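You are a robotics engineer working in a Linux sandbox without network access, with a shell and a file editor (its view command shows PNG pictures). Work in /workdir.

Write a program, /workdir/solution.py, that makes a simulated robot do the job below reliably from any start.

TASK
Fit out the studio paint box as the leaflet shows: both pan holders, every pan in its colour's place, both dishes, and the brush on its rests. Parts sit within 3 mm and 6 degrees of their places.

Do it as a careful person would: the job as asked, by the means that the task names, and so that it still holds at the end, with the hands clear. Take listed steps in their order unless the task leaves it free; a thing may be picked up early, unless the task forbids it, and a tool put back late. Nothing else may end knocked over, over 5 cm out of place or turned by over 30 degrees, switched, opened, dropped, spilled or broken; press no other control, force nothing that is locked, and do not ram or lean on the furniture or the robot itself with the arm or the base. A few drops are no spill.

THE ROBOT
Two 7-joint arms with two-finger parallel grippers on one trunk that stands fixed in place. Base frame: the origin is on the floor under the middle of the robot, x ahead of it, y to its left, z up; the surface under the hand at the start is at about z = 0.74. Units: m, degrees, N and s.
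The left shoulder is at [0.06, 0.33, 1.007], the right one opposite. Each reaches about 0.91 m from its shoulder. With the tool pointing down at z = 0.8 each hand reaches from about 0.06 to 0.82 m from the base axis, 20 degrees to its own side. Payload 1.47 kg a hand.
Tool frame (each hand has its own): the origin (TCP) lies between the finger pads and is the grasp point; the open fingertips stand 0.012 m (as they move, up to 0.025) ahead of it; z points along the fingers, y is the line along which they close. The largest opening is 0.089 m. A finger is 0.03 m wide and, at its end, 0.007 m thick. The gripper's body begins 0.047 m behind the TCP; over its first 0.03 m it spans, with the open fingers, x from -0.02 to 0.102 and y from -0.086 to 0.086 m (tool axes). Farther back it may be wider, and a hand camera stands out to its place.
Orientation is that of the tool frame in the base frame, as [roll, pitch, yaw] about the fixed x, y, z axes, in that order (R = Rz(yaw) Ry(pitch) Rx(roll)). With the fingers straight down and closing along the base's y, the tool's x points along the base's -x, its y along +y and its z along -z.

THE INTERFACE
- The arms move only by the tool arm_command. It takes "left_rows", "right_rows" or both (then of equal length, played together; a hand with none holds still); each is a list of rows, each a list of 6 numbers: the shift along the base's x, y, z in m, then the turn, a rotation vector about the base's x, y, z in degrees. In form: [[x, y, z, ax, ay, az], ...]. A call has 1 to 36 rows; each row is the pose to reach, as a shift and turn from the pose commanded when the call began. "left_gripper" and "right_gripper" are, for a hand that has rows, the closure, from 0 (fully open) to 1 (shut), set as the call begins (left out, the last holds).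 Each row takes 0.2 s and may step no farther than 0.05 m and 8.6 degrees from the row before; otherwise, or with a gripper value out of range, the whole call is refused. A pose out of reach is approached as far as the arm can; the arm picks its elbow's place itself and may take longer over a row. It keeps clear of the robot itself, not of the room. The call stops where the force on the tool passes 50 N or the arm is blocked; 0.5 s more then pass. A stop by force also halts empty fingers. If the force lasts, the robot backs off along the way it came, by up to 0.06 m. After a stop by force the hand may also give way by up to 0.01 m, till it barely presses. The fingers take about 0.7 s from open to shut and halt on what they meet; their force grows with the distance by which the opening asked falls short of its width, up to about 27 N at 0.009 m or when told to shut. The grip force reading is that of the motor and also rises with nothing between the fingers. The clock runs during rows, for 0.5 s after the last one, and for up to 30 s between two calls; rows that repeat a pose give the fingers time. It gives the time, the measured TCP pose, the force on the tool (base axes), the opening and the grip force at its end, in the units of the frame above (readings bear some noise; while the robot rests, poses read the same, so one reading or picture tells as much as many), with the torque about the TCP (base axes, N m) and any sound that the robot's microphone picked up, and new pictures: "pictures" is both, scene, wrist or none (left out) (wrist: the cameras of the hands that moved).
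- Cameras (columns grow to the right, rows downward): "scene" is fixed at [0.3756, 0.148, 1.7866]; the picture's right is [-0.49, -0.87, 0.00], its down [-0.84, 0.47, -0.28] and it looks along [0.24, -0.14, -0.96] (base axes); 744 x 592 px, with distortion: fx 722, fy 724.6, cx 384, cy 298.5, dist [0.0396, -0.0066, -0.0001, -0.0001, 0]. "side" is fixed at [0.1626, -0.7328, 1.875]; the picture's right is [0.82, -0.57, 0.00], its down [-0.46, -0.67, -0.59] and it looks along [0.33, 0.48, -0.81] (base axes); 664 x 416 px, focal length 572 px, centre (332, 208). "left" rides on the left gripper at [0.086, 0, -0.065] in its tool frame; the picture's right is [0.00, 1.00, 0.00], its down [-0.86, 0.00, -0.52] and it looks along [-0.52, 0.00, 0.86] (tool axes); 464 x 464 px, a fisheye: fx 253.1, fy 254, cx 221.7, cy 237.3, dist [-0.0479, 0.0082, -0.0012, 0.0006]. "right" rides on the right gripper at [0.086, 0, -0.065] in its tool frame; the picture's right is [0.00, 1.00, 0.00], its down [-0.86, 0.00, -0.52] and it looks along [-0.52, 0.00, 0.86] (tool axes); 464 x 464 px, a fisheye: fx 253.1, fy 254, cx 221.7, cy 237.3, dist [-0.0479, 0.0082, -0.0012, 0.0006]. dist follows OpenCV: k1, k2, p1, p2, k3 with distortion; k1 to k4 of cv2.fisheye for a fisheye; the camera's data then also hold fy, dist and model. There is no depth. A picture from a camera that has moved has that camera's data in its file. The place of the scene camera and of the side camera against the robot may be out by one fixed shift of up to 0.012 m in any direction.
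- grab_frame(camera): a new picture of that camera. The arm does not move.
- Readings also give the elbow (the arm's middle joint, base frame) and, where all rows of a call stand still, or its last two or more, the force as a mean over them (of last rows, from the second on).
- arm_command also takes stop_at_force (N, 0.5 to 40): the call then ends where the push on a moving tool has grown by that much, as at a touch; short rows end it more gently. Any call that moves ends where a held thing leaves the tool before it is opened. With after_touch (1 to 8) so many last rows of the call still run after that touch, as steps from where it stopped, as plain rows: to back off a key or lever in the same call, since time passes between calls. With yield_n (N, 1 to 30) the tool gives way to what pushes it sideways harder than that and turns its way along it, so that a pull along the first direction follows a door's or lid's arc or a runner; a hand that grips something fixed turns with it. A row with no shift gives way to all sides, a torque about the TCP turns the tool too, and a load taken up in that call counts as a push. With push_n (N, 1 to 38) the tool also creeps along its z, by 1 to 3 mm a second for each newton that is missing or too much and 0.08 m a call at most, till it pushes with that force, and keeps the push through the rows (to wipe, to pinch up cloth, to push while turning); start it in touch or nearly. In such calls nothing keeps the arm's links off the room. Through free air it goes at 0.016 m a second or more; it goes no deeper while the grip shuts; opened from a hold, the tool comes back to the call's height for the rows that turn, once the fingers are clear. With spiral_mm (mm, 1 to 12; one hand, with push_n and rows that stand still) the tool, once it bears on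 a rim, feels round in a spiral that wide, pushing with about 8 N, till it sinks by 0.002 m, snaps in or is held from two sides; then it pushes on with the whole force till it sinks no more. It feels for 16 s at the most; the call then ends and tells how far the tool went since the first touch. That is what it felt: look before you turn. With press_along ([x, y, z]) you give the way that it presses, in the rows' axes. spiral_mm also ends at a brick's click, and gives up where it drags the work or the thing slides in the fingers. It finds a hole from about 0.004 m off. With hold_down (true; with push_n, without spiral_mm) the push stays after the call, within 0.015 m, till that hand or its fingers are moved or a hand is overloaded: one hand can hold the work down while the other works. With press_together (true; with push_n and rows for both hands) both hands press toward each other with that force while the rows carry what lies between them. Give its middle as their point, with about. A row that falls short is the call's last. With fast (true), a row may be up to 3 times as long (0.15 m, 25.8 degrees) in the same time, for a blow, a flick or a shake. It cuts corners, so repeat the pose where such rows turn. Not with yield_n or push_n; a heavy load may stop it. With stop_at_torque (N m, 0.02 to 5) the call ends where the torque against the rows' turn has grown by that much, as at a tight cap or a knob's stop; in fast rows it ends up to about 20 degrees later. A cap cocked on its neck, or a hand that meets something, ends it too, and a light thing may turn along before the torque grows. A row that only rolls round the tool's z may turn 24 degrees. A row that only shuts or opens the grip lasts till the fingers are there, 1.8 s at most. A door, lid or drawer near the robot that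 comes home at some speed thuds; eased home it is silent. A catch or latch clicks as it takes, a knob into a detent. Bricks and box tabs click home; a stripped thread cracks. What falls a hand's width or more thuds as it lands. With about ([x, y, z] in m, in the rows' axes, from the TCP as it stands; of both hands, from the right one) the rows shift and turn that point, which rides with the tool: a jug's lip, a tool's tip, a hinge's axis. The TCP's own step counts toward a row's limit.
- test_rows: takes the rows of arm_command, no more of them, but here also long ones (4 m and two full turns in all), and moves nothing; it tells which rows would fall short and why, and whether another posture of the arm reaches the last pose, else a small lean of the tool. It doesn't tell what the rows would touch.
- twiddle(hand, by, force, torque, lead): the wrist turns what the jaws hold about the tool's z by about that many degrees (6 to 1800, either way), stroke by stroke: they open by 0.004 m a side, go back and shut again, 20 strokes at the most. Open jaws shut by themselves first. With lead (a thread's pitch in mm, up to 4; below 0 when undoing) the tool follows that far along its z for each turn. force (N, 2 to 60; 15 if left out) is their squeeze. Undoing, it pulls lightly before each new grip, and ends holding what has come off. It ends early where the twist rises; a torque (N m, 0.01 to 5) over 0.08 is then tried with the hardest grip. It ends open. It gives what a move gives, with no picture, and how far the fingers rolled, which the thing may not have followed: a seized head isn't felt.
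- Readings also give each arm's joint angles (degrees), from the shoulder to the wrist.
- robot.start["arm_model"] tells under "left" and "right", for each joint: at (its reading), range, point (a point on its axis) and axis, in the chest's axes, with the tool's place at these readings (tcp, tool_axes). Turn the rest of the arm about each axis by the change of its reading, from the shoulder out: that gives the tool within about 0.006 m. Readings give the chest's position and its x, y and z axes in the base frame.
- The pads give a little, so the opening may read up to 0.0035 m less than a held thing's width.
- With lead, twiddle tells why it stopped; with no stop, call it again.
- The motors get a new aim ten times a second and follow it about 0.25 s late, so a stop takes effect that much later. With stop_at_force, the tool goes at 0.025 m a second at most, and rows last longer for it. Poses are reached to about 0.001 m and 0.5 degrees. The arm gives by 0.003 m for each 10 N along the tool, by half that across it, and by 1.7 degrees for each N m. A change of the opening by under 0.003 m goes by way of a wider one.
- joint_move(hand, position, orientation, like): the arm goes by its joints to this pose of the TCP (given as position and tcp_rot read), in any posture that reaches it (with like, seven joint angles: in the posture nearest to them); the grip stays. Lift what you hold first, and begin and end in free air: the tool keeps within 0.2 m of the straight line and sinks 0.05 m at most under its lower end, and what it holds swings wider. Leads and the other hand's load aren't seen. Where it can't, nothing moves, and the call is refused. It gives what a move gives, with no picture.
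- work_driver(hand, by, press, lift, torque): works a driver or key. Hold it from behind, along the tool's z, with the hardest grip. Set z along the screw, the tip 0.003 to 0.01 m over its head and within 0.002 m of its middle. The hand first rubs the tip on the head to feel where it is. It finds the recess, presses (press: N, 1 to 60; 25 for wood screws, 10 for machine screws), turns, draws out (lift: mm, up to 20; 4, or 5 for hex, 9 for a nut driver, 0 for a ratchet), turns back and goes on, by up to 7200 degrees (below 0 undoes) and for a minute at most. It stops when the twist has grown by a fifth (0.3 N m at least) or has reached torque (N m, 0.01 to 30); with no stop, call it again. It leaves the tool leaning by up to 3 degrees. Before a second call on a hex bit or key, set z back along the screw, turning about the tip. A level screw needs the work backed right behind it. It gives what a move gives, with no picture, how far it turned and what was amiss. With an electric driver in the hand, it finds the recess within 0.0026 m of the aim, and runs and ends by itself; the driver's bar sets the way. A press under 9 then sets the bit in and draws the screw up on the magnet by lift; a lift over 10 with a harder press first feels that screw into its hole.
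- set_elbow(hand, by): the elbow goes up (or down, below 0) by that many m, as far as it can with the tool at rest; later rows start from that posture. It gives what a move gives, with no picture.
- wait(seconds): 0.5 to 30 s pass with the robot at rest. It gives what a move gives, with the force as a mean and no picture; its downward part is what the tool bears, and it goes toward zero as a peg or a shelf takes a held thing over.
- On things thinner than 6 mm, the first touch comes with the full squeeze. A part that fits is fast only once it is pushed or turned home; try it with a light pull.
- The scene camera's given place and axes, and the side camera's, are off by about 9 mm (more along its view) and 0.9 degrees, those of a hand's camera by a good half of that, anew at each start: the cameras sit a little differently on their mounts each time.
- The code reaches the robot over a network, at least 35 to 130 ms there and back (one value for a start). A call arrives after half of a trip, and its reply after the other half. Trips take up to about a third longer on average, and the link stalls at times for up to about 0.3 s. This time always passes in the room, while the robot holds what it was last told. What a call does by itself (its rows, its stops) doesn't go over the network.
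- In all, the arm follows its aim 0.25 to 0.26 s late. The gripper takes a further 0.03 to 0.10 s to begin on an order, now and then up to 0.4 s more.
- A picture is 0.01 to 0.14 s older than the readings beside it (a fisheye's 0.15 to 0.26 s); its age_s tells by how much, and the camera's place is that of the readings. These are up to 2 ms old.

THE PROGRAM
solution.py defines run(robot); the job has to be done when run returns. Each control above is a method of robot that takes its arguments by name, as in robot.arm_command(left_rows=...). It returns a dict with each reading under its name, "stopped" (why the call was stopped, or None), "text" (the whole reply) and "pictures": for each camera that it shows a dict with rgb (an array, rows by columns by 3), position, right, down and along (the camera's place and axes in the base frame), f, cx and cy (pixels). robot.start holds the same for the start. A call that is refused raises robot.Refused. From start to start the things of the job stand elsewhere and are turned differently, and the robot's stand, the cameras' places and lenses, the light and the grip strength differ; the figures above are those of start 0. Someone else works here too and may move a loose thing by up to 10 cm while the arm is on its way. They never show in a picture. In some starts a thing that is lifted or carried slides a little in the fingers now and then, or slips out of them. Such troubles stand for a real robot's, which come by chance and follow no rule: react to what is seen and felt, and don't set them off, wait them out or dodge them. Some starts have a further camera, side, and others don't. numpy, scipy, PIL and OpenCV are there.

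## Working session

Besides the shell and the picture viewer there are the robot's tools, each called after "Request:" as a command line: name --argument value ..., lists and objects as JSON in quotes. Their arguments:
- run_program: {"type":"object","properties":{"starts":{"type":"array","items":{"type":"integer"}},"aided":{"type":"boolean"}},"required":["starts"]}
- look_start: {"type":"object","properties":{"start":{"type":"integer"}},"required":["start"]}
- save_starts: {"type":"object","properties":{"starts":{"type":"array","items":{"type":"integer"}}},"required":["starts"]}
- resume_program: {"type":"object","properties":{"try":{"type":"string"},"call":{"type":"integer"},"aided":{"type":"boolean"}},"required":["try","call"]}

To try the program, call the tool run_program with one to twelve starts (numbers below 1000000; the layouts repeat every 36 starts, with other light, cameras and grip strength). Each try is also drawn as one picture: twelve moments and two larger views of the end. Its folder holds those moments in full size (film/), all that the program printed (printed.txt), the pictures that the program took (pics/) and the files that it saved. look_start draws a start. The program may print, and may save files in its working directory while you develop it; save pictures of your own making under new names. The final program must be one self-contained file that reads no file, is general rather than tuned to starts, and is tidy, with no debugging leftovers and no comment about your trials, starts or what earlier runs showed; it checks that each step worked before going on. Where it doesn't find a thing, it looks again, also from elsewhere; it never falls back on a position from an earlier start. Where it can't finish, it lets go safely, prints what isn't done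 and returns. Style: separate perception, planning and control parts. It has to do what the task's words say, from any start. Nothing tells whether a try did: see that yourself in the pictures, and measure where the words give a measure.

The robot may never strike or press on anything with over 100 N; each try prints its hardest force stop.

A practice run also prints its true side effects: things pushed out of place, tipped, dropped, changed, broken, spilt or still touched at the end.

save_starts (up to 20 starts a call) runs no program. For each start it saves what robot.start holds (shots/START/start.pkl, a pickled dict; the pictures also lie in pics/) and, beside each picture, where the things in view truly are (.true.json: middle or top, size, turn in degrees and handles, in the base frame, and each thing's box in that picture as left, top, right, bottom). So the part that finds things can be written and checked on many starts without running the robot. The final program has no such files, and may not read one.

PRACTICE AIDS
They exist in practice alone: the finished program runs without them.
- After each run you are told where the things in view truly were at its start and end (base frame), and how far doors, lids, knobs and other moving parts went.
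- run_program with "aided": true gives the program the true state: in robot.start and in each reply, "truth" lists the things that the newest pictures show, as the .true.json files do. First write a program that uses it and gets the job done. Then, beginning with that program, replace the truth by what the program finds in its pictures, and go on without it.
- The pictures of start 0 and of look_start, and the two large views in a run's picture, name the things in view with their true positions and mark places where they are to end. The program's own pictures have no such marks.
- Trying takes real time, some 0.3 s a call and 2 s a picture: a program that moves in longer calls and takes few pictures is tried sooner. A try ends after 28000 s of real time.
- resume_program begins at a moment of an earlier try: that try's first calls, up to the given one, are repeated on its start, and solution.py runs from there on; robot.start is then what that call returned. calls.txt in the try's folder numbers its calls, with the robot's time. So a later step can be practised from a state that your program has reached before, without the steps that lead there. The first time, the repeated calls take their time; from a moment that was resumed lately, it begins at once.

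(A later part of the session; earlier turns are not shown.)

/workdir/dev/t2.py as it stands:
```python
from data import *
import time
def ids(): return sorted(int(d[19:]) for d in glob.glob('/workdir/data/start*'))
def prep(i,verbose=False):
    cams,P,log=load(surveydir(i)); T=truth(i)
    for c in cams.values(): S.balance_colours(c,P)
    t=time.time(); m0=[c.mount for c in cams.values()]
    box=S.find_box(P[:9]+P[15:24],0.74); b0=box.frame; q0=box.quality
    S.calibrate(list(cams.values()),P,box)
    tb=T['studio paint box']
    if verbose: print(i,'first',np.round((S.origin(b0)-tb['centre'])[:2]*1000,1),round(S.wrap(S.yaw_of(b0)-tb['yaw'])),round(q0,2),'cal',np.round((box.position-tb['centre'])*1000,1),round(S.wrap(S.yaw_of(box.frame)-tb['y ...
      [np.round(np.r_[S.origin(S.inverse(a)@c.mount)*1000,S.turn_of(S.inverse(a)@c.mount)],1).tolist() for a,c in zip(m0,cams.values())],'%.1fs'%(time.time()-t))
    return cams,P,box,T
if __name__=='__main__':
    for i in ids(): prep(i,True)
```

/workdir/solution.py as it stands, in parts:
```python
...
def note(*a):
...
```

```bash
            cost = ((60 * MM - gap) / (30 * MM)) ** 2 + ((x - 0.4) / 0.3) ** 2 + (y / 0.25) ** 2 + 0.2 * (quarter % 2)
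            best = [n for n in np.argsort(cost)[:2] if gap[n] > 15 * MM]
            spots.append(frames[best])
            costs.append(cost[best])
        costs = np.concatenate(costs)
        return np.concatenate(spots), costs - costs.min(initial=np.inf)

    def aside(self, part, yaw):
        """Onto the open table, right way up if that can be done, else on any side from which it can be righted."""
        spots, spot_costs = self._free_spots(part.shape, yaw)
        pan = part.shape in PANS
        leans = [(0, 0, 0)] + [lean for a in (15, -15, 30, -30) for lean in ((a, 0, 0), (0, a, 0)) if pan]
        for lies in (LIES[:1], LIES[1:5], LIES[5:])[:3 if pan else 1]:
            spot, lie, lean, drop = grid(range(len(spots)), range(len(lies)), range(len(leans)), [1.2, 3, 5.5])
            turns = pose(turn=np.array(leans)[lean]) @ pose(turn=np.array(lies)[lie])
            goals = above(spots[spot] @ turns, depth_below(part.shape, turns) + drop * MM)
            costs = spot_costs[spot] + (np.abs(leans).sum(1)[lean] / 35) ** 2 + ((drop - 1.2) / 5) ** 2
            move = len(goals) and self._transfer(part, goals, costs, grips_for(part.shape))
            if move:
                return move
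        return None

    def route(self, side, start, goal, load):
        """A path on which the arm stays within its limits and `load`, in the tool frame, stays clear."""
        reach = self.reaches[side]
        room = min(15 * MM, self.obstacles.clearance(load, np.array([start, goal])).min() - 1 * MM)
        slack = min(-0.4, reach.slack(start).min() - 0.1)

        def drawn_in(tool, lift, back):
            return nudge(tool, (lift * UP + back * unit((reach.shoulder - origin(tool)) * [1, 1, 0])) * MM)

        detours = [[]] + [[drawn_in(start, *way), drawn_in(goal, *way)]
                          for way in ((30, 0), (50, 30), (80, 80), (120, 0), (140, 140))]
        front = np.array([0.48, 0.4 * reach.shoulder[1], self.table + 0.2])
        detours += [[stops[0], tool_pose(front, 180 + reach.bearing(front)), stops[1]] for stops in detours[1:]]
        for stops in detours:
            stops = [start] + stops + [goal]
            path = np.concatenate([reach.between(a, b) for a, b in zip(stops, stops[1:])])
            if reach.slack(path).min() > slack and self.obstacles.clearance(load, path).min() >= room:
                return path
        return None

    def viewpoint(self, side, mount, target, yaw, tilt, distance):
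        """The tool pose from which a hand's camera sees a target most nearly as wished, and its cost.

        At yaw 0 the camera is on the far side of the hand.
        """
        reach = self.reaches[side]
        turn, tip, back = grid(np.arange(-60, 61, 10), np.arange(-10, 31, 5), [0, 0.03, 0.06, 0.09])
        aims = target + back[:, None] * unit((reach.shoulder - target) * [1, 1, 0])
        tools = tool_pose(aims, 180 + reach.bearing(target) + yaw + turn, np.clip(tilt + tip, -20, 35))
        tools = tools @ pose(-origin(mount) - distance * mount[:3, :3] @ [0, -0.26, 0.966])
        costs = reach.strain(tools) + (turn / 40) ** 2 + (tip / 15) ** 2 + (back / 0.05) ** 2
        best = np.argsort(costs)[:150]
        clear = self.obstacles.clearance(padded_hand(OPENINGS[-2]), tools[best]) > 15 * MM
        n = best[clear.argmax()]
        return tools[n], costs[n] if clear.any() else np.inf


E
cat > src/40_control.py <<'E'
# ----------------------------------------------------------------------------------------------
# Control
# ----------------------------------------------------------------------------------------------

class Trouble(Exception):
    """A step did not go as planned."""


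class Arm:
    """Turns paths into calls for one arm, and keeps its newest readings."""

    ROW_SHIFT = 40 * MM
    ROW_TURN = 7.0
    MOST_ROWS = 24
    TOUCH = 3.0

    def __init__(self, robot, side):
        self.robot, self.side = robot, side
        self._read(robot.start)
        self.reach = Reach(robot.start["arm_model"][side], np.array(robot.start["chest position"]))
        self.camera = Camera(robot.start["pictures"][side], self.tool)

    def _read(self, reply):
        self.tool = pose(reply[self.side + "_position"])
        self.tool[:3, :3] = Rotation.from_euler("xyz", reply[self.side + "_tcp_rot"], degrees=True).as_matrix()
        self.opening = reply[self.side + "_gripper_width"]
        return reply

    def _call(self, control, **arguments):
        try:
            return self._read(getattr(self.robot, control)(**arguments))
        except self.robot.Refused as refusal:
            raise Trouble(f"the {self.side} arm refused a move: {refusal}") from None

    def _command(self, tools, opening=None, **options):
        tools = np.asarray(tools)
        rows = np.c_[origin(tools) - origin(self.tool), turn_of(tools @ inverse(self.tool))]
        options[self.side + "_rows"] = rows.tolist()
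        if opening is not None:
            options[self.side + "_gripper"] = closure_for(opening)
        return self._call("arm_command", **options)

    def _spaced(self, path, step):
        """Poses along a path, one a row, slowing down toward its end."""
        path = np.concatenate([[self.tool], path])
        shifts = np.diff(origin(path), axis=0)
        turns = turn_of(path[1:] @ inverse(path[:-1]))
        rows = np.maximum(np.linalg.norm(shifts, axis=1) / step, np.linalg.norm(turns, axis=1) / self.ROW_TURN)
        along = np.r_[0, np.cumsum(rows + 1e-9)]
        ease = min(0.4, along[-1] / 3)
        marks = np.r_[np.linspace(0, along[-1] - ease, int(along[-1] - ease) + 2)[1:], along[-1]]
        leg = np.clip(np.searchsorted(along, marks) - 1, 0, len(rows) - 1)
        share = ((marks - along[leg]) / np.diff(along)[leg])[:, None]
        return nudge(path[leg], shifts[leg] * share, turns[leg] * share)

    def follow(self, path, opening=None, look=False, step=ROW_SHIFT):
        """Go along closely spaced poses to the last one; with `look`, rest there and take a picture."""
        tools = self._spaced(path, step)
        tools = np.concatenate([tools] + [tools[-1:]] * 2 * look)
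        parts = np.array_split(tools, (len(tools) - 1) // self.MOST_ROWS + 1)
        for part in parts:
            reply = self._command(part, opening, pictures="wrist" if look and part is parts[-1] else "none")
            if reply["stopped"] or np.linalg.norm(origin(part[-1]) - origin(self.tool)) > 6 * MM:
                raise Trouble(f"the {self.side} hand stopped short: {reply['stopped'] or 'out of reach'}")
        return Picture(self.camera, reply["pictures"][self.side]["rgb"], self.tool, self.opening) if look else None

    def swing(self, tool):
        """Go by the joints to the elbow-up posture at this pose."""
        angles = Rotation.from_matrix(tool[:3, :3]).as_euler("xyz", degrees=True)
        self._call("joint_move", hand=self.side, position=origin(tool).tolist(), orientation=angles.tolist(),
                   like=self.reach.joints_like(tool))

    def lower(self, tool, step=10 * MM):
        """Go straight toward a pose until something is touched; true if that ended the move."""
        return bool(self._command(self._spaced([tool], step), stop_at_force=self.TOUCH)["stopped"])

    def settle(self, tool, size, tolerance):
        """Correct the pose until a part of this size would be within the tolerance sideways."""
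        for _ in range(5):
            miss = np.linalg.norm((origin(tool) - origin(self.tool)) * [1, 1, 0.4])
            miss += np.radians(np.linalg.norm(turn_of(tool @ inverse(self.tool)))) * size / 2
            note("settle", round(miss / MM, 2))
            if miss < tolerance:
                return
            self._command([tool])

    def set_opening(self, opening):
        self._command([self.tool], opening)

    def feel_way_in(self):
        """From a rim, feel round for the hollow and push the held part home."""
        reply = self._command([self.tool], push_n=8, spiral_mm=5, press_along=[0, 0, -1])
        note("spiral", reply["stopped"])


E
cat > src/50_job.py <<'E'
# ----------------------------------------------------------------------------------------------
# The job
# ----------------------------------------------------------------------------------------------

class Job:
    """Works through the leaflet's steps, looking before and after each move."""

    ROUGH_TABLE = 0.74
    MOST_SETBACKS = 14
    MOST_TRIES = 7
    OVERVIEW = [(x, y, tilt) for x, tilt, ys in ((0.41, 0, (0.5, 0.3, 0.1)), (0.6, 10, (0.1, 0.3, 0.5)),
                                                 (0.79, 22, (0.5, 0.3, 0.1))) for y in ys]
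    WIDER_VIEW = [(x, y, tilt) for x, tilt, ys in ((0.33, 0, (0.6, 0.2, 0.0)), (0.51, 5, (0.0, 0.2, 0.4, 0.6)),
                                                   (0.7, 15, (0.6, 0.4, 0.2, 0.0)), (0.86, 30, (0.2, 0.4))) for y in ys]
    ALL_ROUND = ((0, -15), (70, 5), (105, 20), (0, 25), (-70, 5), (-105, 20))
    CLOSE_UPS = ((-100, 0), (0, 0), (100, 0))

    def __init__(self, robot):
        self.arms = {side: Arm(robot, side) for side in SIDES}
        self.scene, self.busy, self.load = None, None, None
        self.tries = Counter()

    # Getting about

    def _rest(self, arm):
        sign = np.sign(arm.reach.shoulder[1])
        return tool_pose([0.33, 0.48 * sign, self.ROUGH_TABLE + 0.24], 180 + 20 * sign)

    def _planner(self, without=None):
        reaches = {side: arm.reach for side, arm in self.arms.items()}
        if not self.scene:
            return Planner(reaches, ground(self.ROUGH_TABLE))
        return Planner(reaches, self.scene.floors(), self.scene.obstacles(without))

    def _go(self, arm, goal, opening=None, look=False, lift=0.0):
        """Take a hand to a pose by a free route, first straight up by `lift`; the other arm makes way."""
        if self.busy not in (None, arm):
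            self.park()
        self.busy = arm
        load = padded_hand(min(arm.opening, opening or 1), max(arm.opening, opening or 0))
        if self.load:
            load = Solids.join([load, self.load.solids])
        start = above(arm.tool, lift)
        path = self._planner().route(arm.side, start, goal, load)
        if path is None:
            raise Trouble(f"the {arm.side} arm has no free route")
        return arm.follow(path, opening, look)

    def park(self):
        if self.busy:
            self._go(self.busy, self._rest(self.busy))
            self.busy = None

    # Looking

    def _views(self, arm, wishes):
        """Pictures from the viewpoints nearest to these (target, yaw, tilt, distance)."""
        planner = self._planner()
        views = [planner.viewpoint(arm.side, arm.camera.mount, *wish) for wish in wishes]
        return [self._go(arm, tool, OPENINGS[-2], look=True) for tool, cost in views if np.isfinite(cost)]

    def _overview(self, spots, yaw=0):
        pictures = []
        for arm in sorted(self.arms.values(), key=lambda arm: arm is not self.busy):
            sign = np.sign(arm.reach.shoulder[1])
            pictures += self._views(arm, [(np.array([x, y * sign, self.ROUGH_TABLE]), yaw * sign, tilt, 0.24)
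                                          for x, y, tilt in spots])
        return pictures

    def _close_ups(self, point, ways=CLOSE_UPS, distance=0.17):
        """Pictures of a point from several sides, by the arm that gets there best."""
        planner = self._planner()
        wishes = [(point, yaw, tilt, distance) for yaw, tilt in ways]

        def effort(arm):
            costs = [min(planner.viewpoint(arm.side, arm.camera.mount, *wish)[1], 10) for wish in wishes]
            return sum(costs) + (arm is not self.busy) + max(-point[1] * np.sign(arm.reach.shoulder[1]), 0) / 0.1

        return self._views(min(self.arms.values(), key=effort), wishes)

    def get_to_know(self):
        """Find the box, fit the cameras' mounts on it, read the leaflet and find all the rest."""
        for arm in self.arms.values():
            arm.swing(self._rest(arm))
        cameras, pictures = [arm.camera for arm in self.arms.values()], []
        for spots in (self.OVERVIEW, self.WIDER_VIEW):
            pictures += self._overview(spots)
            for camera in cameras:
                balance_colours(camera, pictures)
            box, close = find_box(pictures, self.ROUGH_TABLE), []
            if not box:
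                continue
            for arm in sorted(self.arms.values(), key=lambda arm: arm is not self.busy):
                close += self._views(arm, [(box.position, yaw, tilt, 0.19) for yaw, tilt in self.ALL_ROUND])
            calibrate(cameras, pictures + close, box)
            leaflet = find_leaflet(pictures + close, box.position[2] - BOX.size[2])
            if leaflet and box.quality > 0.5:
                self.scene = Scene(box, leaflet, read_leaflet(pictures + close, leaflet))
                return self.scene.update(pictures + close)
        raise Trouble("the box or the leaflet is nowhere to be seen")

    def survey(self, thorough=False):
        pictures = self._overview(self.OVERVIEW) + (self._overview(self.WIDER_VIEW, 60) if thorough else [])
        self.scene.update(pictures, thorough)
        note("scene", self.scene)

    def inspect(self, part, place=None):
        """Look at a part closely: does it sit in its place, or else how does it lie?"""
        pictures = self._close_ups(part.position)
        near = place and np.linalg.norm(part.position - origin(self.scene.target(place))) < 8 * MM
        if not (near and self.scene.confirm(part, place, pictures)):
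            self.scene.match_again(part, pictures)

    # Handling

    def _pick(self, arm, move):
        part, name = move.part, move.part.shape.name
        picture = self._go(arm, above(part.frame @ move.pick), move.grips.opening, look=True)
        if not self.scene.track(part, picture):
            raise Trouble(f"the {name} is not where it was seen")
        tool = part.frame @ move.pick
        if arm.lower(tool):
            raise Trouble(f"the hand met something on its way down to the {name}")
        arm.settle(tool, 40 * MM, 1.2 * MM)
        arm.set_opening(0.0)
        self.scene.parts.remove(part)
        self.load = Thing(part.shape, squared(inverse(arm.tool) @ part.frame, move.hold))
        note("held", self.load.frame @ move.hold, arm.opening / MM)
        self._check_hold(arm, move)

    def _check_hold(self, arm, move):
        if not -3.5 * MM < arm.opening - move.grips.width < (2.5 if move.grips.square else 6) * MM:
            raise Trouble(f"the fingers do not hold the {move.part.shape.name} as they should")

    def _insert(self, arm, move):
        """Bring the held part into its place."""
        def tool():
            return self.scene.target(move.place) @ move.goal @ inverse(self.load.frame)

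        def height():
            return (origin(arm.tool) - origin(tool()))[2]

        picture = self._go(arm, above(tool()), look=True, lift=HOVER)
        self._check_hold(arm, move)
        if not self.scene.track(self.scene.base_of(move.place), picture, self.load.solids.at(arm.tool)):
            raise Trouble("the box is not where it was seen")
        touched = arm.lower(above(tool(), (13 if move.part.shape is BRUSH else 7) * MM))
        if not touched:
            arm.settle(above(tool(), height()), move.part.shape.size.max(), 0.45 * MM)
            arm.lower(above(arm.tool, -height() - 2.5 * MM), 2 * MM)
        note("insert", touched, inverse(tool()) @ arm.tool)
        if height() > 12 * MM:
            raise Trouble(f"the {move.place.name} met something above its place")
        if height() > 2.2 * MM:
            arm.feel_way_in()
            note("insert", touched, inverse(tool()) @ arm.tool)
        return height() < 2.2 * MM

    def _set_down(self, arm, tool):
        self._go(arm, above(tool), lift=HOVER)
        arm.lower(above(tool, -7 * MM), 5 * MM)

    def _let_go(self, arm, opening):
        """Open the fingers and draw the hand straight up; gives a picture from there."""
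        arm.set_opening(opening)
        self.load = None
        return arm.follow([above(arm.tool)], look=True, step=15 * MM)

    def carry(self, move):
        arm, part = self.arms[move.side], move.part
        note("carry", move)
        self._pick(arm, move)
        picked, home = arm.tool, False
        try:
            if move.place:
                home = self._insert(arm, move)
            else:
                self._set_down(arm, move.goal @ inverse(self.load.frame))
        except Trouble:
            if arm.opening > move.grips.width / 2:
                self._set_down(arm, picked)
            raise
        part.frame, part.inspected = arm.tool @ self.load.frame, False
        picture = self._let_go(arm, move.grips.release)
        self.scene.parts.append(part)
        if not (home and self.scene.confirm(part, move.place, [picture])):
            self.inspect(part, move.place)

    def recover(self):
        """Let go of whatever is between the fingers, and draw the hand up."""
        arm = self.busy
        if arm and self.load:
            arm.set_opening(min(arm.opening + 8 * MM, OPENINGS[-1]))
        self.load = None
        if arm and arm.tool[2, 3] < self.scene.table + 0.1:
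            arm.follow([above(arm.tool)], step=15 * MM)

    # Deciding

    def _plan(self, part, place):
        """The next move for a part: into its place, or first onto the open table if that is much safer."""
        planner, target = self._planner(part), self.scene.target(place)
        direct = planner.to_place(part, place, target)
        if direct and (direct.cost < 1.2 or self.tries[place] >= 2):
            return direct
        detour = planner.aside(part, yaw_of(target))
        return direct if direct and (not detour or direct.cost < detour.cost + 1.0) else detour

    def _clear_away(self, parts):
        """Inspect or move one of these parts; false if none can be moved."""
        for part in parts:
            if self.scene.doubtful(part):
                self.inspect(part)
                return True
            if move := self._planner(part).aside(part, yaw_of(self.scene.box.frame)):
                self.carry(move)
                return True
        return False

    def advance(self, places):
        """Make one look or move toward filling these places."""
        chosen = self.scene.choice()
        wanted = [(place, chosen[place]) for place in places if place in chosen and self.tries[place] < self.MOST_TRIES]
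        for place, part in wanted:
            at_place = np.linalg.norm(part.position - origin(self.scene.target(place))) < 8 * MM
            if self.scene.doubtful(part) or at_place and not part.inspected:
                return self.inspect(part, place)
            if self._clear_away(self.scene.blockers(place, part)):
                self.tries[place] += 1
                return
            if move := self._plan(part, place):
                self.tries[place] += 1
                return self.carry(move)
        for place, part in wanted:
            self.tries[place] += 1
            if self._clear_away([other for other in self.scene.loose() if other is not part
                                 and other.solids.distances(part.position).min() < 60 * MM]):
                return
        raise Trouble("no way was found to fill: " + ", ".join(place.name for place in places))

    def work(self):
        """Fill the places in the leaflet's order, with a fresh survey after the holders, after trouble and at the end."""
        self.get_to_know()
        note("scene", self.scene)
        setbacks, stale, thorough, surveyed_step = 0, False, False, PLACES[0].step
        while setbacks < self.MOST_SETBACKS:
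            try:
                empty = self.scene.empty_places()
                step = empty[0].step if empty else None
                if stale or step != surveyed_step and (surveyed_step == PLACES[0].step or not empty):
                    self.survey(thorough)
                    stale, surveyed_step = False, min((place.step for place in self.scene.empty_places()), default=None)
                elif not empty:
                    return
                else:
                    self.advance([place for place in empty if place.step == step])
                    thorough = False
            except Trouble as trouble:
                print(f"Setback: {trouble}.")
                setbacks, stale = setbacks + 1, True
                thorough = str(trouble).startswith("no way")
                self.recover()


def run(robot):
    job = Job(robot)
    try:
        job.work()
        job.park()
    except Trouble as trouble:
        print(f"Stopped: {trouble}.")
    empty = job.scene.empty_places() if job.scene else PLACES
    print("Not done: " + ", ".join(place.name for place in empty) if empty else "The paint box is fitted out.")
E
cat > dev/hook.py <<'E'


# ---- dev hook (not part of the final program) ----
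import pickle as _pickle, time as _time, traceback as _tb, os as _os

_LOG = []
_REC = None


def _fmt(v):
    if isinstance(v, Thing):
        p = v.position / MM
        return "<%s %.1f,%.1f,%.1f y%.0f l%.0f q%.2f%s>" % (v.shape.name, *p, yaw_of(v.frame), lean_of(v.frame), v.quality, " S" if v.seat else "")
    if isinstance(v, Transfer):
        t = v.part.frame @ v.pick
        return "%s %s -> %s w%.0f/%.0f lean%.0f cost%.2f tip%s" % (v.side, _fmt(v.part), v.place.name if v.place else "aside" + _fmt(v.goal), v.grips.width / MM, v.grips.opening / MM, 180 - lean_of(t), v.cost, np.round(origin(inverse(v.hold)) / MM - [0, 0, tip_reach(v.grips.width) / MM], 1))
    if isinstance(v, Scene):
        ch = {id(p): k.name for k, p in v.choice().items()}
        return "\n   ".join([""] + ["%s %s" % (ch.get(id(p), "-"), _fmt(p)) for p in v.loose() + v.stands + v.mats + [v.box, v.leaflet]] + ["missing " + str([p.name for p in v.empty_places() if p.name not in ch.values()]) + " clutter %d" % len(v.clutter)])
    if isinstance(v, np.ndarray) and v.shape == (4, 4):
        return "[%.1f %.1f %.1f|%.1f %.1f %.1f]" % (*(origin(v) / MM), *turn_of(v))
    if isinstance(v, (float, np.floating)):
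        return "%.2f" % v
    return str(v)


def note(*a):
    if a[0] in ("track", "box"):
        d = nudge(pose(), origin(a[2]) - a[1].position, turn_of(a[2] @ inverse(a[1].frame)))
        a = (a[0], a[1].shape.name, d, a[3])
    line = "%d %s" % (len(_REC.log) - 1 if _REC else 0, " ".join(_fmt(v) for v in a))
    _LOG.append(line)
    if _REC and _REC.live:
        with open("log.txt", "a") as f:
            f.write(line + "\n")


_print = print


def print(*a):
    note("PRINT", *a)
    if not _REC or len([l for l in _LOG if "PRINT" in l]) < 7 or not str(a[0]).startswith("Setback"):
        _print(*[str(v)[:300] for v in a])


class _Recorder:
    def __init__(self, robot, live=True):
        self._robot, self.Refused, self.start, self.log, self.live = robot, robot.Refused, robot.start, [], live
        self._add("start", {}, robot.start)

    def _add(self, name, kw, reply):
        self.log.append(name)
        if not self.live:
            return
        reply = dict(reply)
        if reply.get("pictures"):
            reply["pictures"] = {k: dict(v, rgb=cv2.imencode(".png", v["rgb"])[1]) for k, v in reply["pictures"].items()}
        with open("rec.pkl", "ab") as f:
            _pickle.dump((name, kw, reply), f)

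    def __getattr__(self, name):
        def call(**kw):
            try:
                reply = getattr(self._robot, name)(**kw)
            except self.Refused as e:
                self._add(name, kw, {"refused": str(e)})
                raise
            self._add(name, kw, reply)
            return reply
        return call


_plain_run = run


def run(robot):
    global _REC
    cv2.setNumThreads(1)
    _REC = _Recorder(robot)
    t0, c0 = _time.time(), _time.process_time()
    try:
        _plain_run(_REC)
    except Exception:
        _print(_tb.format_exc()[-900:])
        note(_tb.format_exc())
    _print("calls %d real %.0fs cpu %.0fs" % (len(_REC.log), _time.time() - t0, _time.process_time() - c0))
E
cat > dev/build.sh <<'E'
#!/bin/sh
cd /workdir; cat src/*.py dev/hook.py > solution.py; python -c "import solution"
E
chmod +x dev/build.sh; dev/build.sh
python - <<'E'
s=open('/workdir/dev/data.py').read()
s=s.replace("sorted(glob.glob('/workdir/src/*.py')))","sorted(glob.glob('/workdir/src/*.py'))+['/workdir/dev/hook.py'])")
s=s.replace("def load(path):\n    log=pickle.load(open(path+'/rec.pkl','rb')); st","""def records(path):
    f=open(path+'/rec.pkl','rb'); out=[]
    while True:
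        try: out.append(pickle.load(f))
        except (EOFError,pickle.UnpicklingError): break
    return out[0] if isinstance(out[0],list) else out
def load(path):
    log=records(path); st""")
open('/workdir/dev/data.py','w').write(s)
E
cat > dev/t16.py <<'E'
# offline: scene + planning of every part on the recorded surveys
from t2 import *
def scene_of(i):
    cams,P,box,T=prep(i); L=S.find_leaflet(P,box.position[2]-.018)
    sc=S.Scene(box,L,S.read_leaflet(P,L)); sc.update(P); return sc,P
def job_of(i):
    class R:
        start=pickle.load(open(f'/workdir/shots/{i}/start.pkl','rb'))
    return S.Job(R)
if __name__=='__main__':
  for i in map(int,sys.argv[1:]):
    job=job_of(i); t=time.process_time(); job.scene,P=scene_of(i); sc=job.scene; t1=time.process_time()
    ch=sc.choice(); print('##',i,'missing',[p.name for p in S.PLACES if p not in ch],'extra',[S._fmt(p) for p in sc.parts if p not in ch.values()],'%.0fs'%(t1-t))
    for pl in S.PLACES:
        if pl not in ch: continue
        part=ch[pl]; t=time.process_time(); m=job._plan(part,pl); dt=time.process_time()-t
        if not m or not m.place or m.cost>1.0 or dt>1.5: print('  ',pl.name,S._fmt(m) if m else 'NONE '+S._fmt(part),'%.1fs'%dt)
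        if m and not m.place:
            part.frame=S.level(*S.origin(m.goal)[:2],sc.table+part.shape.size[2]/2,S.yaw_of(m.goal)); m=job._plan(part,pl)
            if not m or not m.place or m.cost>1: print('      then',S._fmt(m))
        part.frame=sc.target(pl); part.seat=pl
E
python dev/t16.py 0 3
```

```text
## 0 missing [] extra [] 15s
   half pan holder left <half pan holder 790.0,212.4,762.2 y90 l0 q0.69> -> aside[400.0 0.0 744.0|0.0 0.0 87.4] w27/42 lean8 cost2.09 tip[-0.  0.  0.] 0.2s
   full pan 1 left <full pan 866.0,235.9,743.8 y120 l0 q0.84> -> aside[400.0 0.0 748.7|12.0 11.4 86.8] w19/26 lean31 cost4.46 tip[-9.  -0.   1.5] 0.9s
   half pan 2 right <half pan 768.9,-91.5,743.8 y90 l0 q0.71> -> aside[400.0 0.0 745.0|0.0 0.0 87.4] w16/30 lean10 cost0.37 tip[ 3. -0.  0.] 0.3s
   half pan 3 left <half pan 739.0,33.6,743.8 y19 l0 q0.86> -> half pan 3 w19/33 lean10 cost1.23 tip[-3.  -0.   1.5] 0.4s
   half pan 5 right <half pan 557.5,-216.9,748.3 y-63 l90 q0.75> -> aside[400.0 0.0 749.1|23.9 22.8 85.2] w16/31 lean21 cost5.17 tip[-0.   0.   1.5] 3.7s
   half pan 8 right <half pan 573.4,-441.1,748.3 y-14 l90 q0.76> -> aside[400.0 0.0 750.9|23.9 22.8 85.2] w16/30 lean20 cost2.89 tip[-3.   0.   1.5] 2.7s
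## 3 missing [] extra [] 19s
   full pan 2 left <full pan 610.1,132.0,748.7 y-89 l90 q0.96> -> aside[400.0 0.0 751.3|23.5 -23.5 87.8] w30/44 lean30 cost2.87 tip[9.  0.  1.5] 2.7s
   half pan 3 right <half pan 745.0,-24.9,744.2 y116 l0 q0.91> -> aside[400.0 0.0 745.4|0.0 0.0 90.0] w16/30 lean10 cost0.46 tip[ 6. -0.  0.] 0.2s
   half pan 4 right <half pan 835.0,-308.7,744.2 y63 l0 q0.63> -> aside[400.0 0.0 747.7|11.8 11.8 89.5] w16/30 lean20 cost0.69 tip[-3. -0.  0.] 0.2s
   half pan 8 right <half pan 702.1,5.9,744.2 y61 l0 q1.00> -> half pan 8 w19/33 lean10 cost1.18 tip[-9. -0. -0.] 0.3s
```

```bash
cd /workdir
(python dev/t16.py 4 6 7 8 9 11 14 > v/o1.txt 2>&1 &) ; python dev/t16.py 16 19 21 22 26 29 > v/o2.txt 2>&1; sleep 35; cat v/o1.txt v/o2.txt | grep -E "##|NONE|None|then|Error|cost[3-9]" | cut -c1-190
```

```text
## 4 missing [] extra [] 16s
   full pan 3 NONE <full pan 922.8,227.8,743.9 y50 l0 q0.80> 1.6s
   half pan 2 right <half pan 743.3,-184.6,746.9 y90 l90 q0.86> -> aside[400.0 90.0 750.3|-0.5 30.0 1.8] w19/34 lean31 cost4.83 tip[6.  0.  1.5] 2.9s
## 6 missing [] extra ['<half pan 701.7,310.6,753.1 y146 l0 q0.63>'] 18s
## 7 missing [] extra [] 18s
## 8 missing [] extra [] 22s
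## 9 missing [] extra ['<half pan 765.1,-389.1,743.7 y8 l0 q0.51>', '<half pan 413.4,-242.0,752.3 y13 l59 q0.48>'] 18s
   half pan 7 left <half pan 499.3,-5.0,766.6 y143 l61 q0.70> -> aside[340.0 30.0 748.3|-43.2 5.0 161.4] w19/33 lean15 cost3.53 tip[-0.  0.  3.] 3.4s
## 11 missing [] extra [] 19s
   full pan 2 left <full pan 873.4,236.7,744.2 y40 l0 q0.76> -> aside[400.0 0.0 752.2|23.7 23.2 86.7] w19/33 lean40 cost3.83 tip[-3.   0.   4.5] 0.5s
## 14 missing [] extra [] 17s
      then right <half pan 400.0,0.0,744.1 y-169 l0 q0.83> -> half pan 8 w19/33 lean10 cost1.12 tip[-9.  0. -0.]
## 16 missing [] extra [] 16s
   full pan 5 right <full pan 597.2,29.3,748.6 y-105 l90 q0.89> -> aside[400.0 0.0 751.2|23.5 -23.5 87.8] w30/47 lean30 cost4.52 tip[-9.  -0.   1.5] 7.3s
## 19 missing [] extra ['<half pan 742.8,79.8,746.5 y-21 l72 q0.48>'] 20s
## 21 missing [] extra [] 20s
   full pan 2 NONE <full pan 859.6,245.6,743.9 y87 l0 q0.65> 1.8s
   half pan 8 right <half pan 844.3,-259.6,743.9 y12 l0 q0.96> -> aside[400.0 0.0 748.4|-23.5 23.5 87.7] w19/34 lean41 cost6.14 tip[-12.   -0.    1.5] 0.6s
## 22 missing [] extra [] 19s
   full pan 1 left <full pan 698.8,131.8,748.5 y-87 l90 q0.79> -> aside[280.0 0.0 749.3|45.5 -1.7 169.8] w30/44 lean20 cost3.36 tip[-0.  -0.   1.5] 2.9s
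   half pan 7 NONE <half pan 689.1,-139.5,744.0 y130 l0 q0.36> 6.5s
## 26 missing [] extra [] 18s
## 29 missing [] extra [] 19s
   full pan 3 right <full pan 742.4,82.3,748.7 y-97 l90 q0.78> -> aside[400.0 0.0 749.5|23.5 -23.5 87.8] w30/45 lean31 cost4.44 tip[-3.   0.   1.5] 2.0s
```

Request:
run_program --starts '[3]'

```text
start 3: the program ran to its end; ended at 2372 s after 768 calls; force stops 0; side effects: none; picture: runs/009_start3/film.png
truly, at the start (base frame, m): studio paint box middle [0.57, 0.0, 0.755], turned -90.0 degrees; full pan holder middle [0.678, 0.262, 0.77], turned -90.0 degrees; yellow full pan middle [0.624, 0.368, 0.754], turned -23.0 degrees; orange full pan middle [0.61, 0.132, 0.749], turned 95.0 degrees; red full pan middle [0.398, 0.198, 0.745], turned 177.0 degrees; pink full pan middle [0.345, 0.362, 0.745], turned -9.0 degrees; purple full pan middle [0.719, 0.105, 0.745], turned 91.0 degrees; blue full pan middle [0.397, 0.273, 0.745], turned 32.0 degrees; green full pan middle [0.64, 0.319, 0.754], turned -167.0 degrees; half pan holder middle [0.74, 0.262, 0.77], turned -90.0 degrees; cream half pan middle [0.692, -0.04, 0.745], turned -148.0 degrees; gold half pan middle [0.44, -0.167, 0.745], turned -87.0 degrees; brown half pan middle [0.745, -0.025, 0.745], turned 115.0 degrees; green half pan middle [0.835, -0.309, 0.745], turned -114.0 degrees; teal half pan middle [0.735, -0.17, 0.754], turned 158.0 degrees; blue half pan middle [0.499, -0.369, 0.745], turned 73.0 degrees
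truly, at the end (base frame, m): studio paint box middle [0.564, 0.004, 0.755], turned -91.0 degrees; full pan holder middle [0.619, 0.003, 0.765], turned -91.0 degrees; yellow full pan middle [0.62, 0.083, 0.763], turned -91.0 degrees; orange full pan middle [0.401, -0.004, 0.745], turned -93.0 degrees; red full pan middle [0.62, 0.029, 0.763], turned -91.0 degrees; pink full pan middle [0.619, 0.003, 0.763], turned 89.0 degrees; purple full pan middle [0.619, -0.023, 0.763], turned -91.0 degrees; blue full pan middle [0.618, -0.049, 0.763], turned -91.0 degrees; green full pan middle [0.618, -0.076, 0.763], turned 89.0 degrees; half pan holder middle [0.569, 0.004, 0.765], turned -91.0 degrees; cream half pan middle [0.692, -0.04, 0.745], turned -148.0 degrees; gold half pan middle [0.44, -0.167, 0.745], turned -87.0 degrees; brown half pan middle [0.745, -0.025, 0.745], turned 115.0 degrees; green half pan middle [0.835, -0.309, 0.745], turned -114.0 degrees; teal half pan middle [0.735, -0.17, 0.754], turned 158.0 degrees; blue half pan middle [0.499, -0.369, 0.745], turned 73.0 degrees
Setback: the left hand stopped short: out of reach.
Setback: no way was found to fill: full pan 2.
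Setback: the fingers do not hold the full pan as they should.
Setback: no way was found to fill: full pan 2.
Setback: the left hand stopped short: out of reach.
Setback: the full pan is not where it was seen.
Not done: full pan holder, full pan 1, full pan 2, full pan 3, full pan 4, full pan 5, full pan 6, full pan 7, half pan 1, half pan 2, half pan 3, half pan 4, half pan 5, half pan 6, half pan 7, half pan 8, dish 1, dish 2, brush
calls 769 real 2927s cpu 763s
```

```bash
cd /workdir; wc -l runs/009_start3/log.txt; grep -v "^   " runs/009_start3/log.txt | awk '/settle/{s=s" "$3; next} {if(s)print "   settle"s; s=""; print}' | head -120 | cut -c1-170
```

```text
723 runs/009_start3/log.txt
34 box box [0.0 0.0 0.0|0.0 0.0 0.0] 0.98
34 scene 
37 again <full pan holder 677.8,261.8,761.8 y90 l0 q0.74> <full pan holder 677.7,262.0,762.1 y90 l0 q0.80>
37 carry left <full pan holder 677.7,262.0,762.1 y90 l0 q0.80> -> full pan holder w38/52 lean0 cost0.10 tip[0. 0. 0.]
39 track full pan holder [-0.1 1.0 0.0|0.0 0.0 0.1] 0.90
   settle 0.39
41 held [-0.1 0.0 -0.1|0.0 -0.2 -0.0] 38.10
42 track box [0.1 0.4 0.0|0.0 0.0 -0.1] 0.96
   settle 1.08 1.36 1.56 1.03 1.19
49 insert False [0.0 -0.4 -4.5|-0.0 0.1 0.5]
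50 spiral None
50 insert False [-9.4 -0.5 -1.4|-0.1 -0.3 0.8]
52 PRINT Setback: the left hand stopped short: out of reach.
72 box box [-0.4 -2.0 0.0|0.0 0.0 -0.8] 0.36
72 scene 
75 confirm full pan holder True 3 [-0.3 0.4 0.5|0.2 -0.1 0.0] 0.96
79 again <half pan holder 740.0,262.6,761.9 y90 l0 q0.75> <half pan holder 739.7,262.1,761.7 y90 l0 q0.80>
79 carry left <half pan holder 739.7,262.1,761.7 y90 l0 q0.80> -> half pan holder w27/41 lean0 cost0.10 tip[-0.  0.  0.]
81 track half pan holder [-0.1 1.1 0.0|0.0 0.0 0.1] 0.90
   settle 0.41
83 held [-0.0 -0.0 -0.4|-0.0 0.3 0.0] 26.90
84 track box [0.1 0.5 0.0|0.0 0.0 0.0] 0.94
   settle 0.91 1.52 0.89 0.90 1.51
91 insert False [-0.4 -0.2 -1.7|0.0 -0.2 0.0]
93 confirm half pan holder True 1 [-0.7 0.3 0.0|0.0 0.0 -0.2] 0.92
112 box box [0.2 -0.6 0.0|0.0 0.0 0.0] 0.71
112 confirm full pan holder True 5 [-0.4 0.0 0.7|-0.1 0.0 0.0] 0.96
112 confirm half pan holder True 5 [-0.7 0.0 0.8|-0.0 0.2 -0.1] 0.96
112 scene 
112 carry left <full pan 623.7,368.0,752.6 y156 l0 q0.84> -> full pan 1 w30/44 lean0 cost0.10 tip[0. 0. 0.]
114 track full pan [-0.8 0.7 0.0|0.0 0.0 -0.0] 0.61
   settle 1.57 1.04
117 held [0.3 -0.0 0.0|0.0 -0.2 -0.0] 30.50
118 track full pan holder [-0.1 0.5 0.0|0.0 0.0 -0.1] 0.96
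   settle 1.39 0.96 1.16 0.72 0.35
124 insert False [0.2 -0.4 -0.2|-0.1 0.3 -0.2]
126 tint full pan 1 [0.11 0.2  0.31 0.37 0.51 0.65 0.39]
126 confirm full pan 1 True 1 [1.0 0.3 0.0|0.0 0.0 -0.3] 0.60
129 again <full pan 610.0,131.7,748.1 y91 l90 q0.95> <full pan 609.9,131.9,748.1 y92 l90 q0.84>
133 again <full pan 629.2,51.6,765.6 y92 l0 q0.52> <full pan 629.6,58.5,765.6 y59 l0 q0.28>
133 carry left <full pan 609.9,131.9,748.1 y92 l90 q0.84> -> aside[400.0 0.0 748.9|-23.3 23.6 87.0] w30/44 lean40 cost4.02 tip[-6.   0.   4.5]
135 track full pan [0.3 -0.1 0.0|-0.0 0.0 0.0] 0.84
   settle 0.37
137 held [0.1 0.0 -0.3|0.0 -0.1 -0.0] 29.80
144 again <full pan 400.5,-0.4,748.2 y89 l30 q0.84> <full pan 401.5,-3.5,743.6 y87 l0 q0.81>
148 again <full pan 629.6,27.9,768.7 y80 l45 q0.49> <full pan 623.9,36.1,765.6 y119 l0 q0.29>
148 carry left <full pan 397.7,198.4,743.6 y-3 l0 q0.80> -> full pan 3 w19/33 lean0 cost0.09 tip[ 0.  -0.   1.5]
150 track full pan [0.2 0.6 0.0|0.0 0.0 0.1] 0.74
   settle 0.56
152 held [0.2 0.0 -1.2|0.0 0.0 -0.0] 19.20
153 track full pan holder [-0.7 -1.2 0.0|0.0 0.0 0.1] 0.88
   settle 1.65 0.63 0.56 0.61 0.35
159 insert False [-0.4 -0.1 -0.1|0.1 -0.1 0.1]
161 tint full pan 3 [0.28 0.14 0.07 0.2  0.37 0.55 0.49]
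161 confirm full pan 3 True 1 [-0.2 -0.2 0.0|0.0 0.0 -0.1] 0.54
161 carry left <full pan 345.7,363.1,743.6 y170 l0 q0.60> -> full pan 4 w30/44 lean10 cost1.22 tip[0.  0.  1.5]
162 track full pan [-1.6 -0.7 0.0|0.0 0.0 1.7] 0.46
   settle 1.10
164 held [-0.8 -0.0 -0.1|-0.0 -0.0 -0.0] 30.20
165 track full pan holder [0.2 -0.5 0.0|0.0 0.0 -0.3] 0.82
   settle 1.64 0.42
168 insert False [-0.7 0.4 -1.5|-0.1 -0.0 -0.2]
170 tint full pan 4 [0.32 0.25 0.22 0.06 0.2  0.38 0.4 ]
170 confirm full pan 4 True 1 [0.7 0.6 0.0|0.0 0.0 0.1] 0.49
170 carry left <full pan 719.4,104.6,743.6 y90 l0 q0.69> -> full pan 5 w30/44 lean0 cost0.25 tip[-9. -0.  0.]
171 track full pan [0.1 -0.8 0.0|0.0 0.0 0.6] 0.63
   settle 1.96 0.77
174 held [-0.3 0.0 -0.9|0.0 -0.3 0.0] 30.10
176 track full pan holder [0.5 1.9 0.0|0.0 0.0 0.2] 0.93
   settle 1.19 0.49 0.98 1.13 1.67
183 insert False [0.7 -0.2 -1.2|-0.0 -0.0 0.4]
185 tint full pan 5 [0.47 0.44 0.42 0.24 0.07 0.21 0.38]
185 confirm full pan 5 True 1 [0.9 -0.0 0.0|0.0 0.0 -0.3] 0.52
185 carry left <full pan 396.3,273.3,743.6 y29 l0 q0.76> -> full pan 6 w30/44 lean0 cost0.22 tip[-3. -0.  0.]
186 track full pan [-0.3 -0.8 0.0|0.0 0.0 3.0] 0.62
   settle 0.84
188 held [-0.2 -0.0 0.3|-0.0 0.2 -0.0] 30.00
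189 track full pan holder [-0.3 -0.3 0.0|0.0 0.0 -0.1] 0.95
   settle 1.24 0.57 0.50 1.48 0.41
195 insert False [0.2 0.3 0.1|0.1 0.1 0.0]
197 tint full pan 6 [0.61 0.61 0.6  0.41 0.2  0.1  0.4 ]
197 confirm full pan 6 True 1 [0.4 -0.3 0.0|0.0 0.0 0.3] 0.55
197 carry left <full pan 639.8,319.2,752.6 y14 l0 q0.71> -> full pan 7 w30/44 lean0 cost1.15 tip[-12.   -0.   -1.5]
198 track full pan [-1.0 0.1 0.0|0.0 0.0 -0.6] 0.64
   settle 0.92
200 held [0.3 0.0 -0.2|0.0 0.1 0.0] 29.90
201 track full pan holder [-0.1 -0.4 0.0|0.0 0.0 0.0] 0.80
   settle 1.20 0.40
204 insert False [-0.3 -0.1 -1.9|0.1 -0.0 -0.3]
206 tint full pan 7 [0.37 0.48 0.55 0.43 0.38 0.42 0.06]
206 confirm full pan 7 True 1 [-0.6 0.2 0.0|0.0 0.0 0.1] 0.51
206 PRINT Setback: no way was found to fill: full pan 2.
253 box box [-0.1 -0.0 0.0|0.0 0.0 0.0] 0.71
253 confirm full pan holder True 5 [0.4 -0.4 -0.2|0.2 0.1 0.0] 0.85
253 confirm half pan holder True 5 [-0.4 0.0 -0.1|-0.3 0.0 -0.1] 0.97
253 tint full pan 1 [0.01 0.18 0.31 0.31 0.45 0.59 0.34]
253 confirm full pan 1 True 5 [0.7 -0.1 0.5|-0.8 0.2 0.5] 0.89
253 tint full pan 3 [0.28 0.12 0.04 0.19 0.39 0.57 0.52]
253 confirm full pan 3 True 5 [0.3 -0.0 0.8|-0.1 -1.0 0.0] 0.85
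253 tint full pan 4 [0.31 0.26 0.27 0.04 0.19 0.35 0.38]
253 confirm full pan 4 True 5 [0.3 0.3 0.9|0.7 -2.8 0.4] 0.73
253 tint full pan 5 [0.45 0.43 0.42 0.21 0.01 0.18 0.36]
253 confirm full pan 5 True 5 [0.3 0.3 1.3|-0.2 -0.6 0.1] 0.69
253 tint full pan 6 [0.58 0.59 0.59 0.38 0.17 0.02 0.39]
253 confirm full pan 6 True 5 [-0.1 -0.2 1.3|-0.0 -0.2 -0.2] 0.72
253 tint full pan 7 [0.36 0.47 0.55 0.41 0.36 0.4  0.01]
253 confirm full pan 7 True 5 [-0.5 0.1 1.3|0.2 -1.3 0.3] 0.77
253 scene 
257 again <full pan 625.5,35.3,763.7 y90 l6 q0.75> <full pan 626.3,35.3,763.5 y89 l6 q0.72>
261 again <full pan 626.8,88.0,763.9 y89 l9 q0.78> <full pan 627.0,88.5,764.0 y88 l8 q0.66>
261 carry left <full pan 626.3,35.3,763.5 y89 l6 q0.72> -> aside[310.0 0.0 744.8|0.0 0.0 89.3] w19/34 lean11 cost3.60 tip[-6. -0.  3.]
262 track full pan [1.0 0.0 0.0|-0.0 0.0 0.5] 0.60
   settle 0.96
264 held [-1.9 0.0 1.7|0.0 -0.4 0.0] 0.10
264 PRINT Setback: the fingers do not hold the full pan as they should.
285 box box [0.3 -3.7 0.0|0.0 0.0 -0.7] 0.78
285 confirm full pan holder True 5 [0.2 -0.3 1.3|-0.3 -0.1 0.2] 0.85
285 confirm half pan holder True 5 [-0.5 -0.0 0.7|0.2 -0.2 0.1] 0.97
285 tint full pan 1 [0.02 0.19 0.32 0.33 0.48 0.61 0.36]
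285 confirm full pan 1 True 5 [1.3 -0.2 0.8|-0.4 -0.3 0.7] 0.87
```

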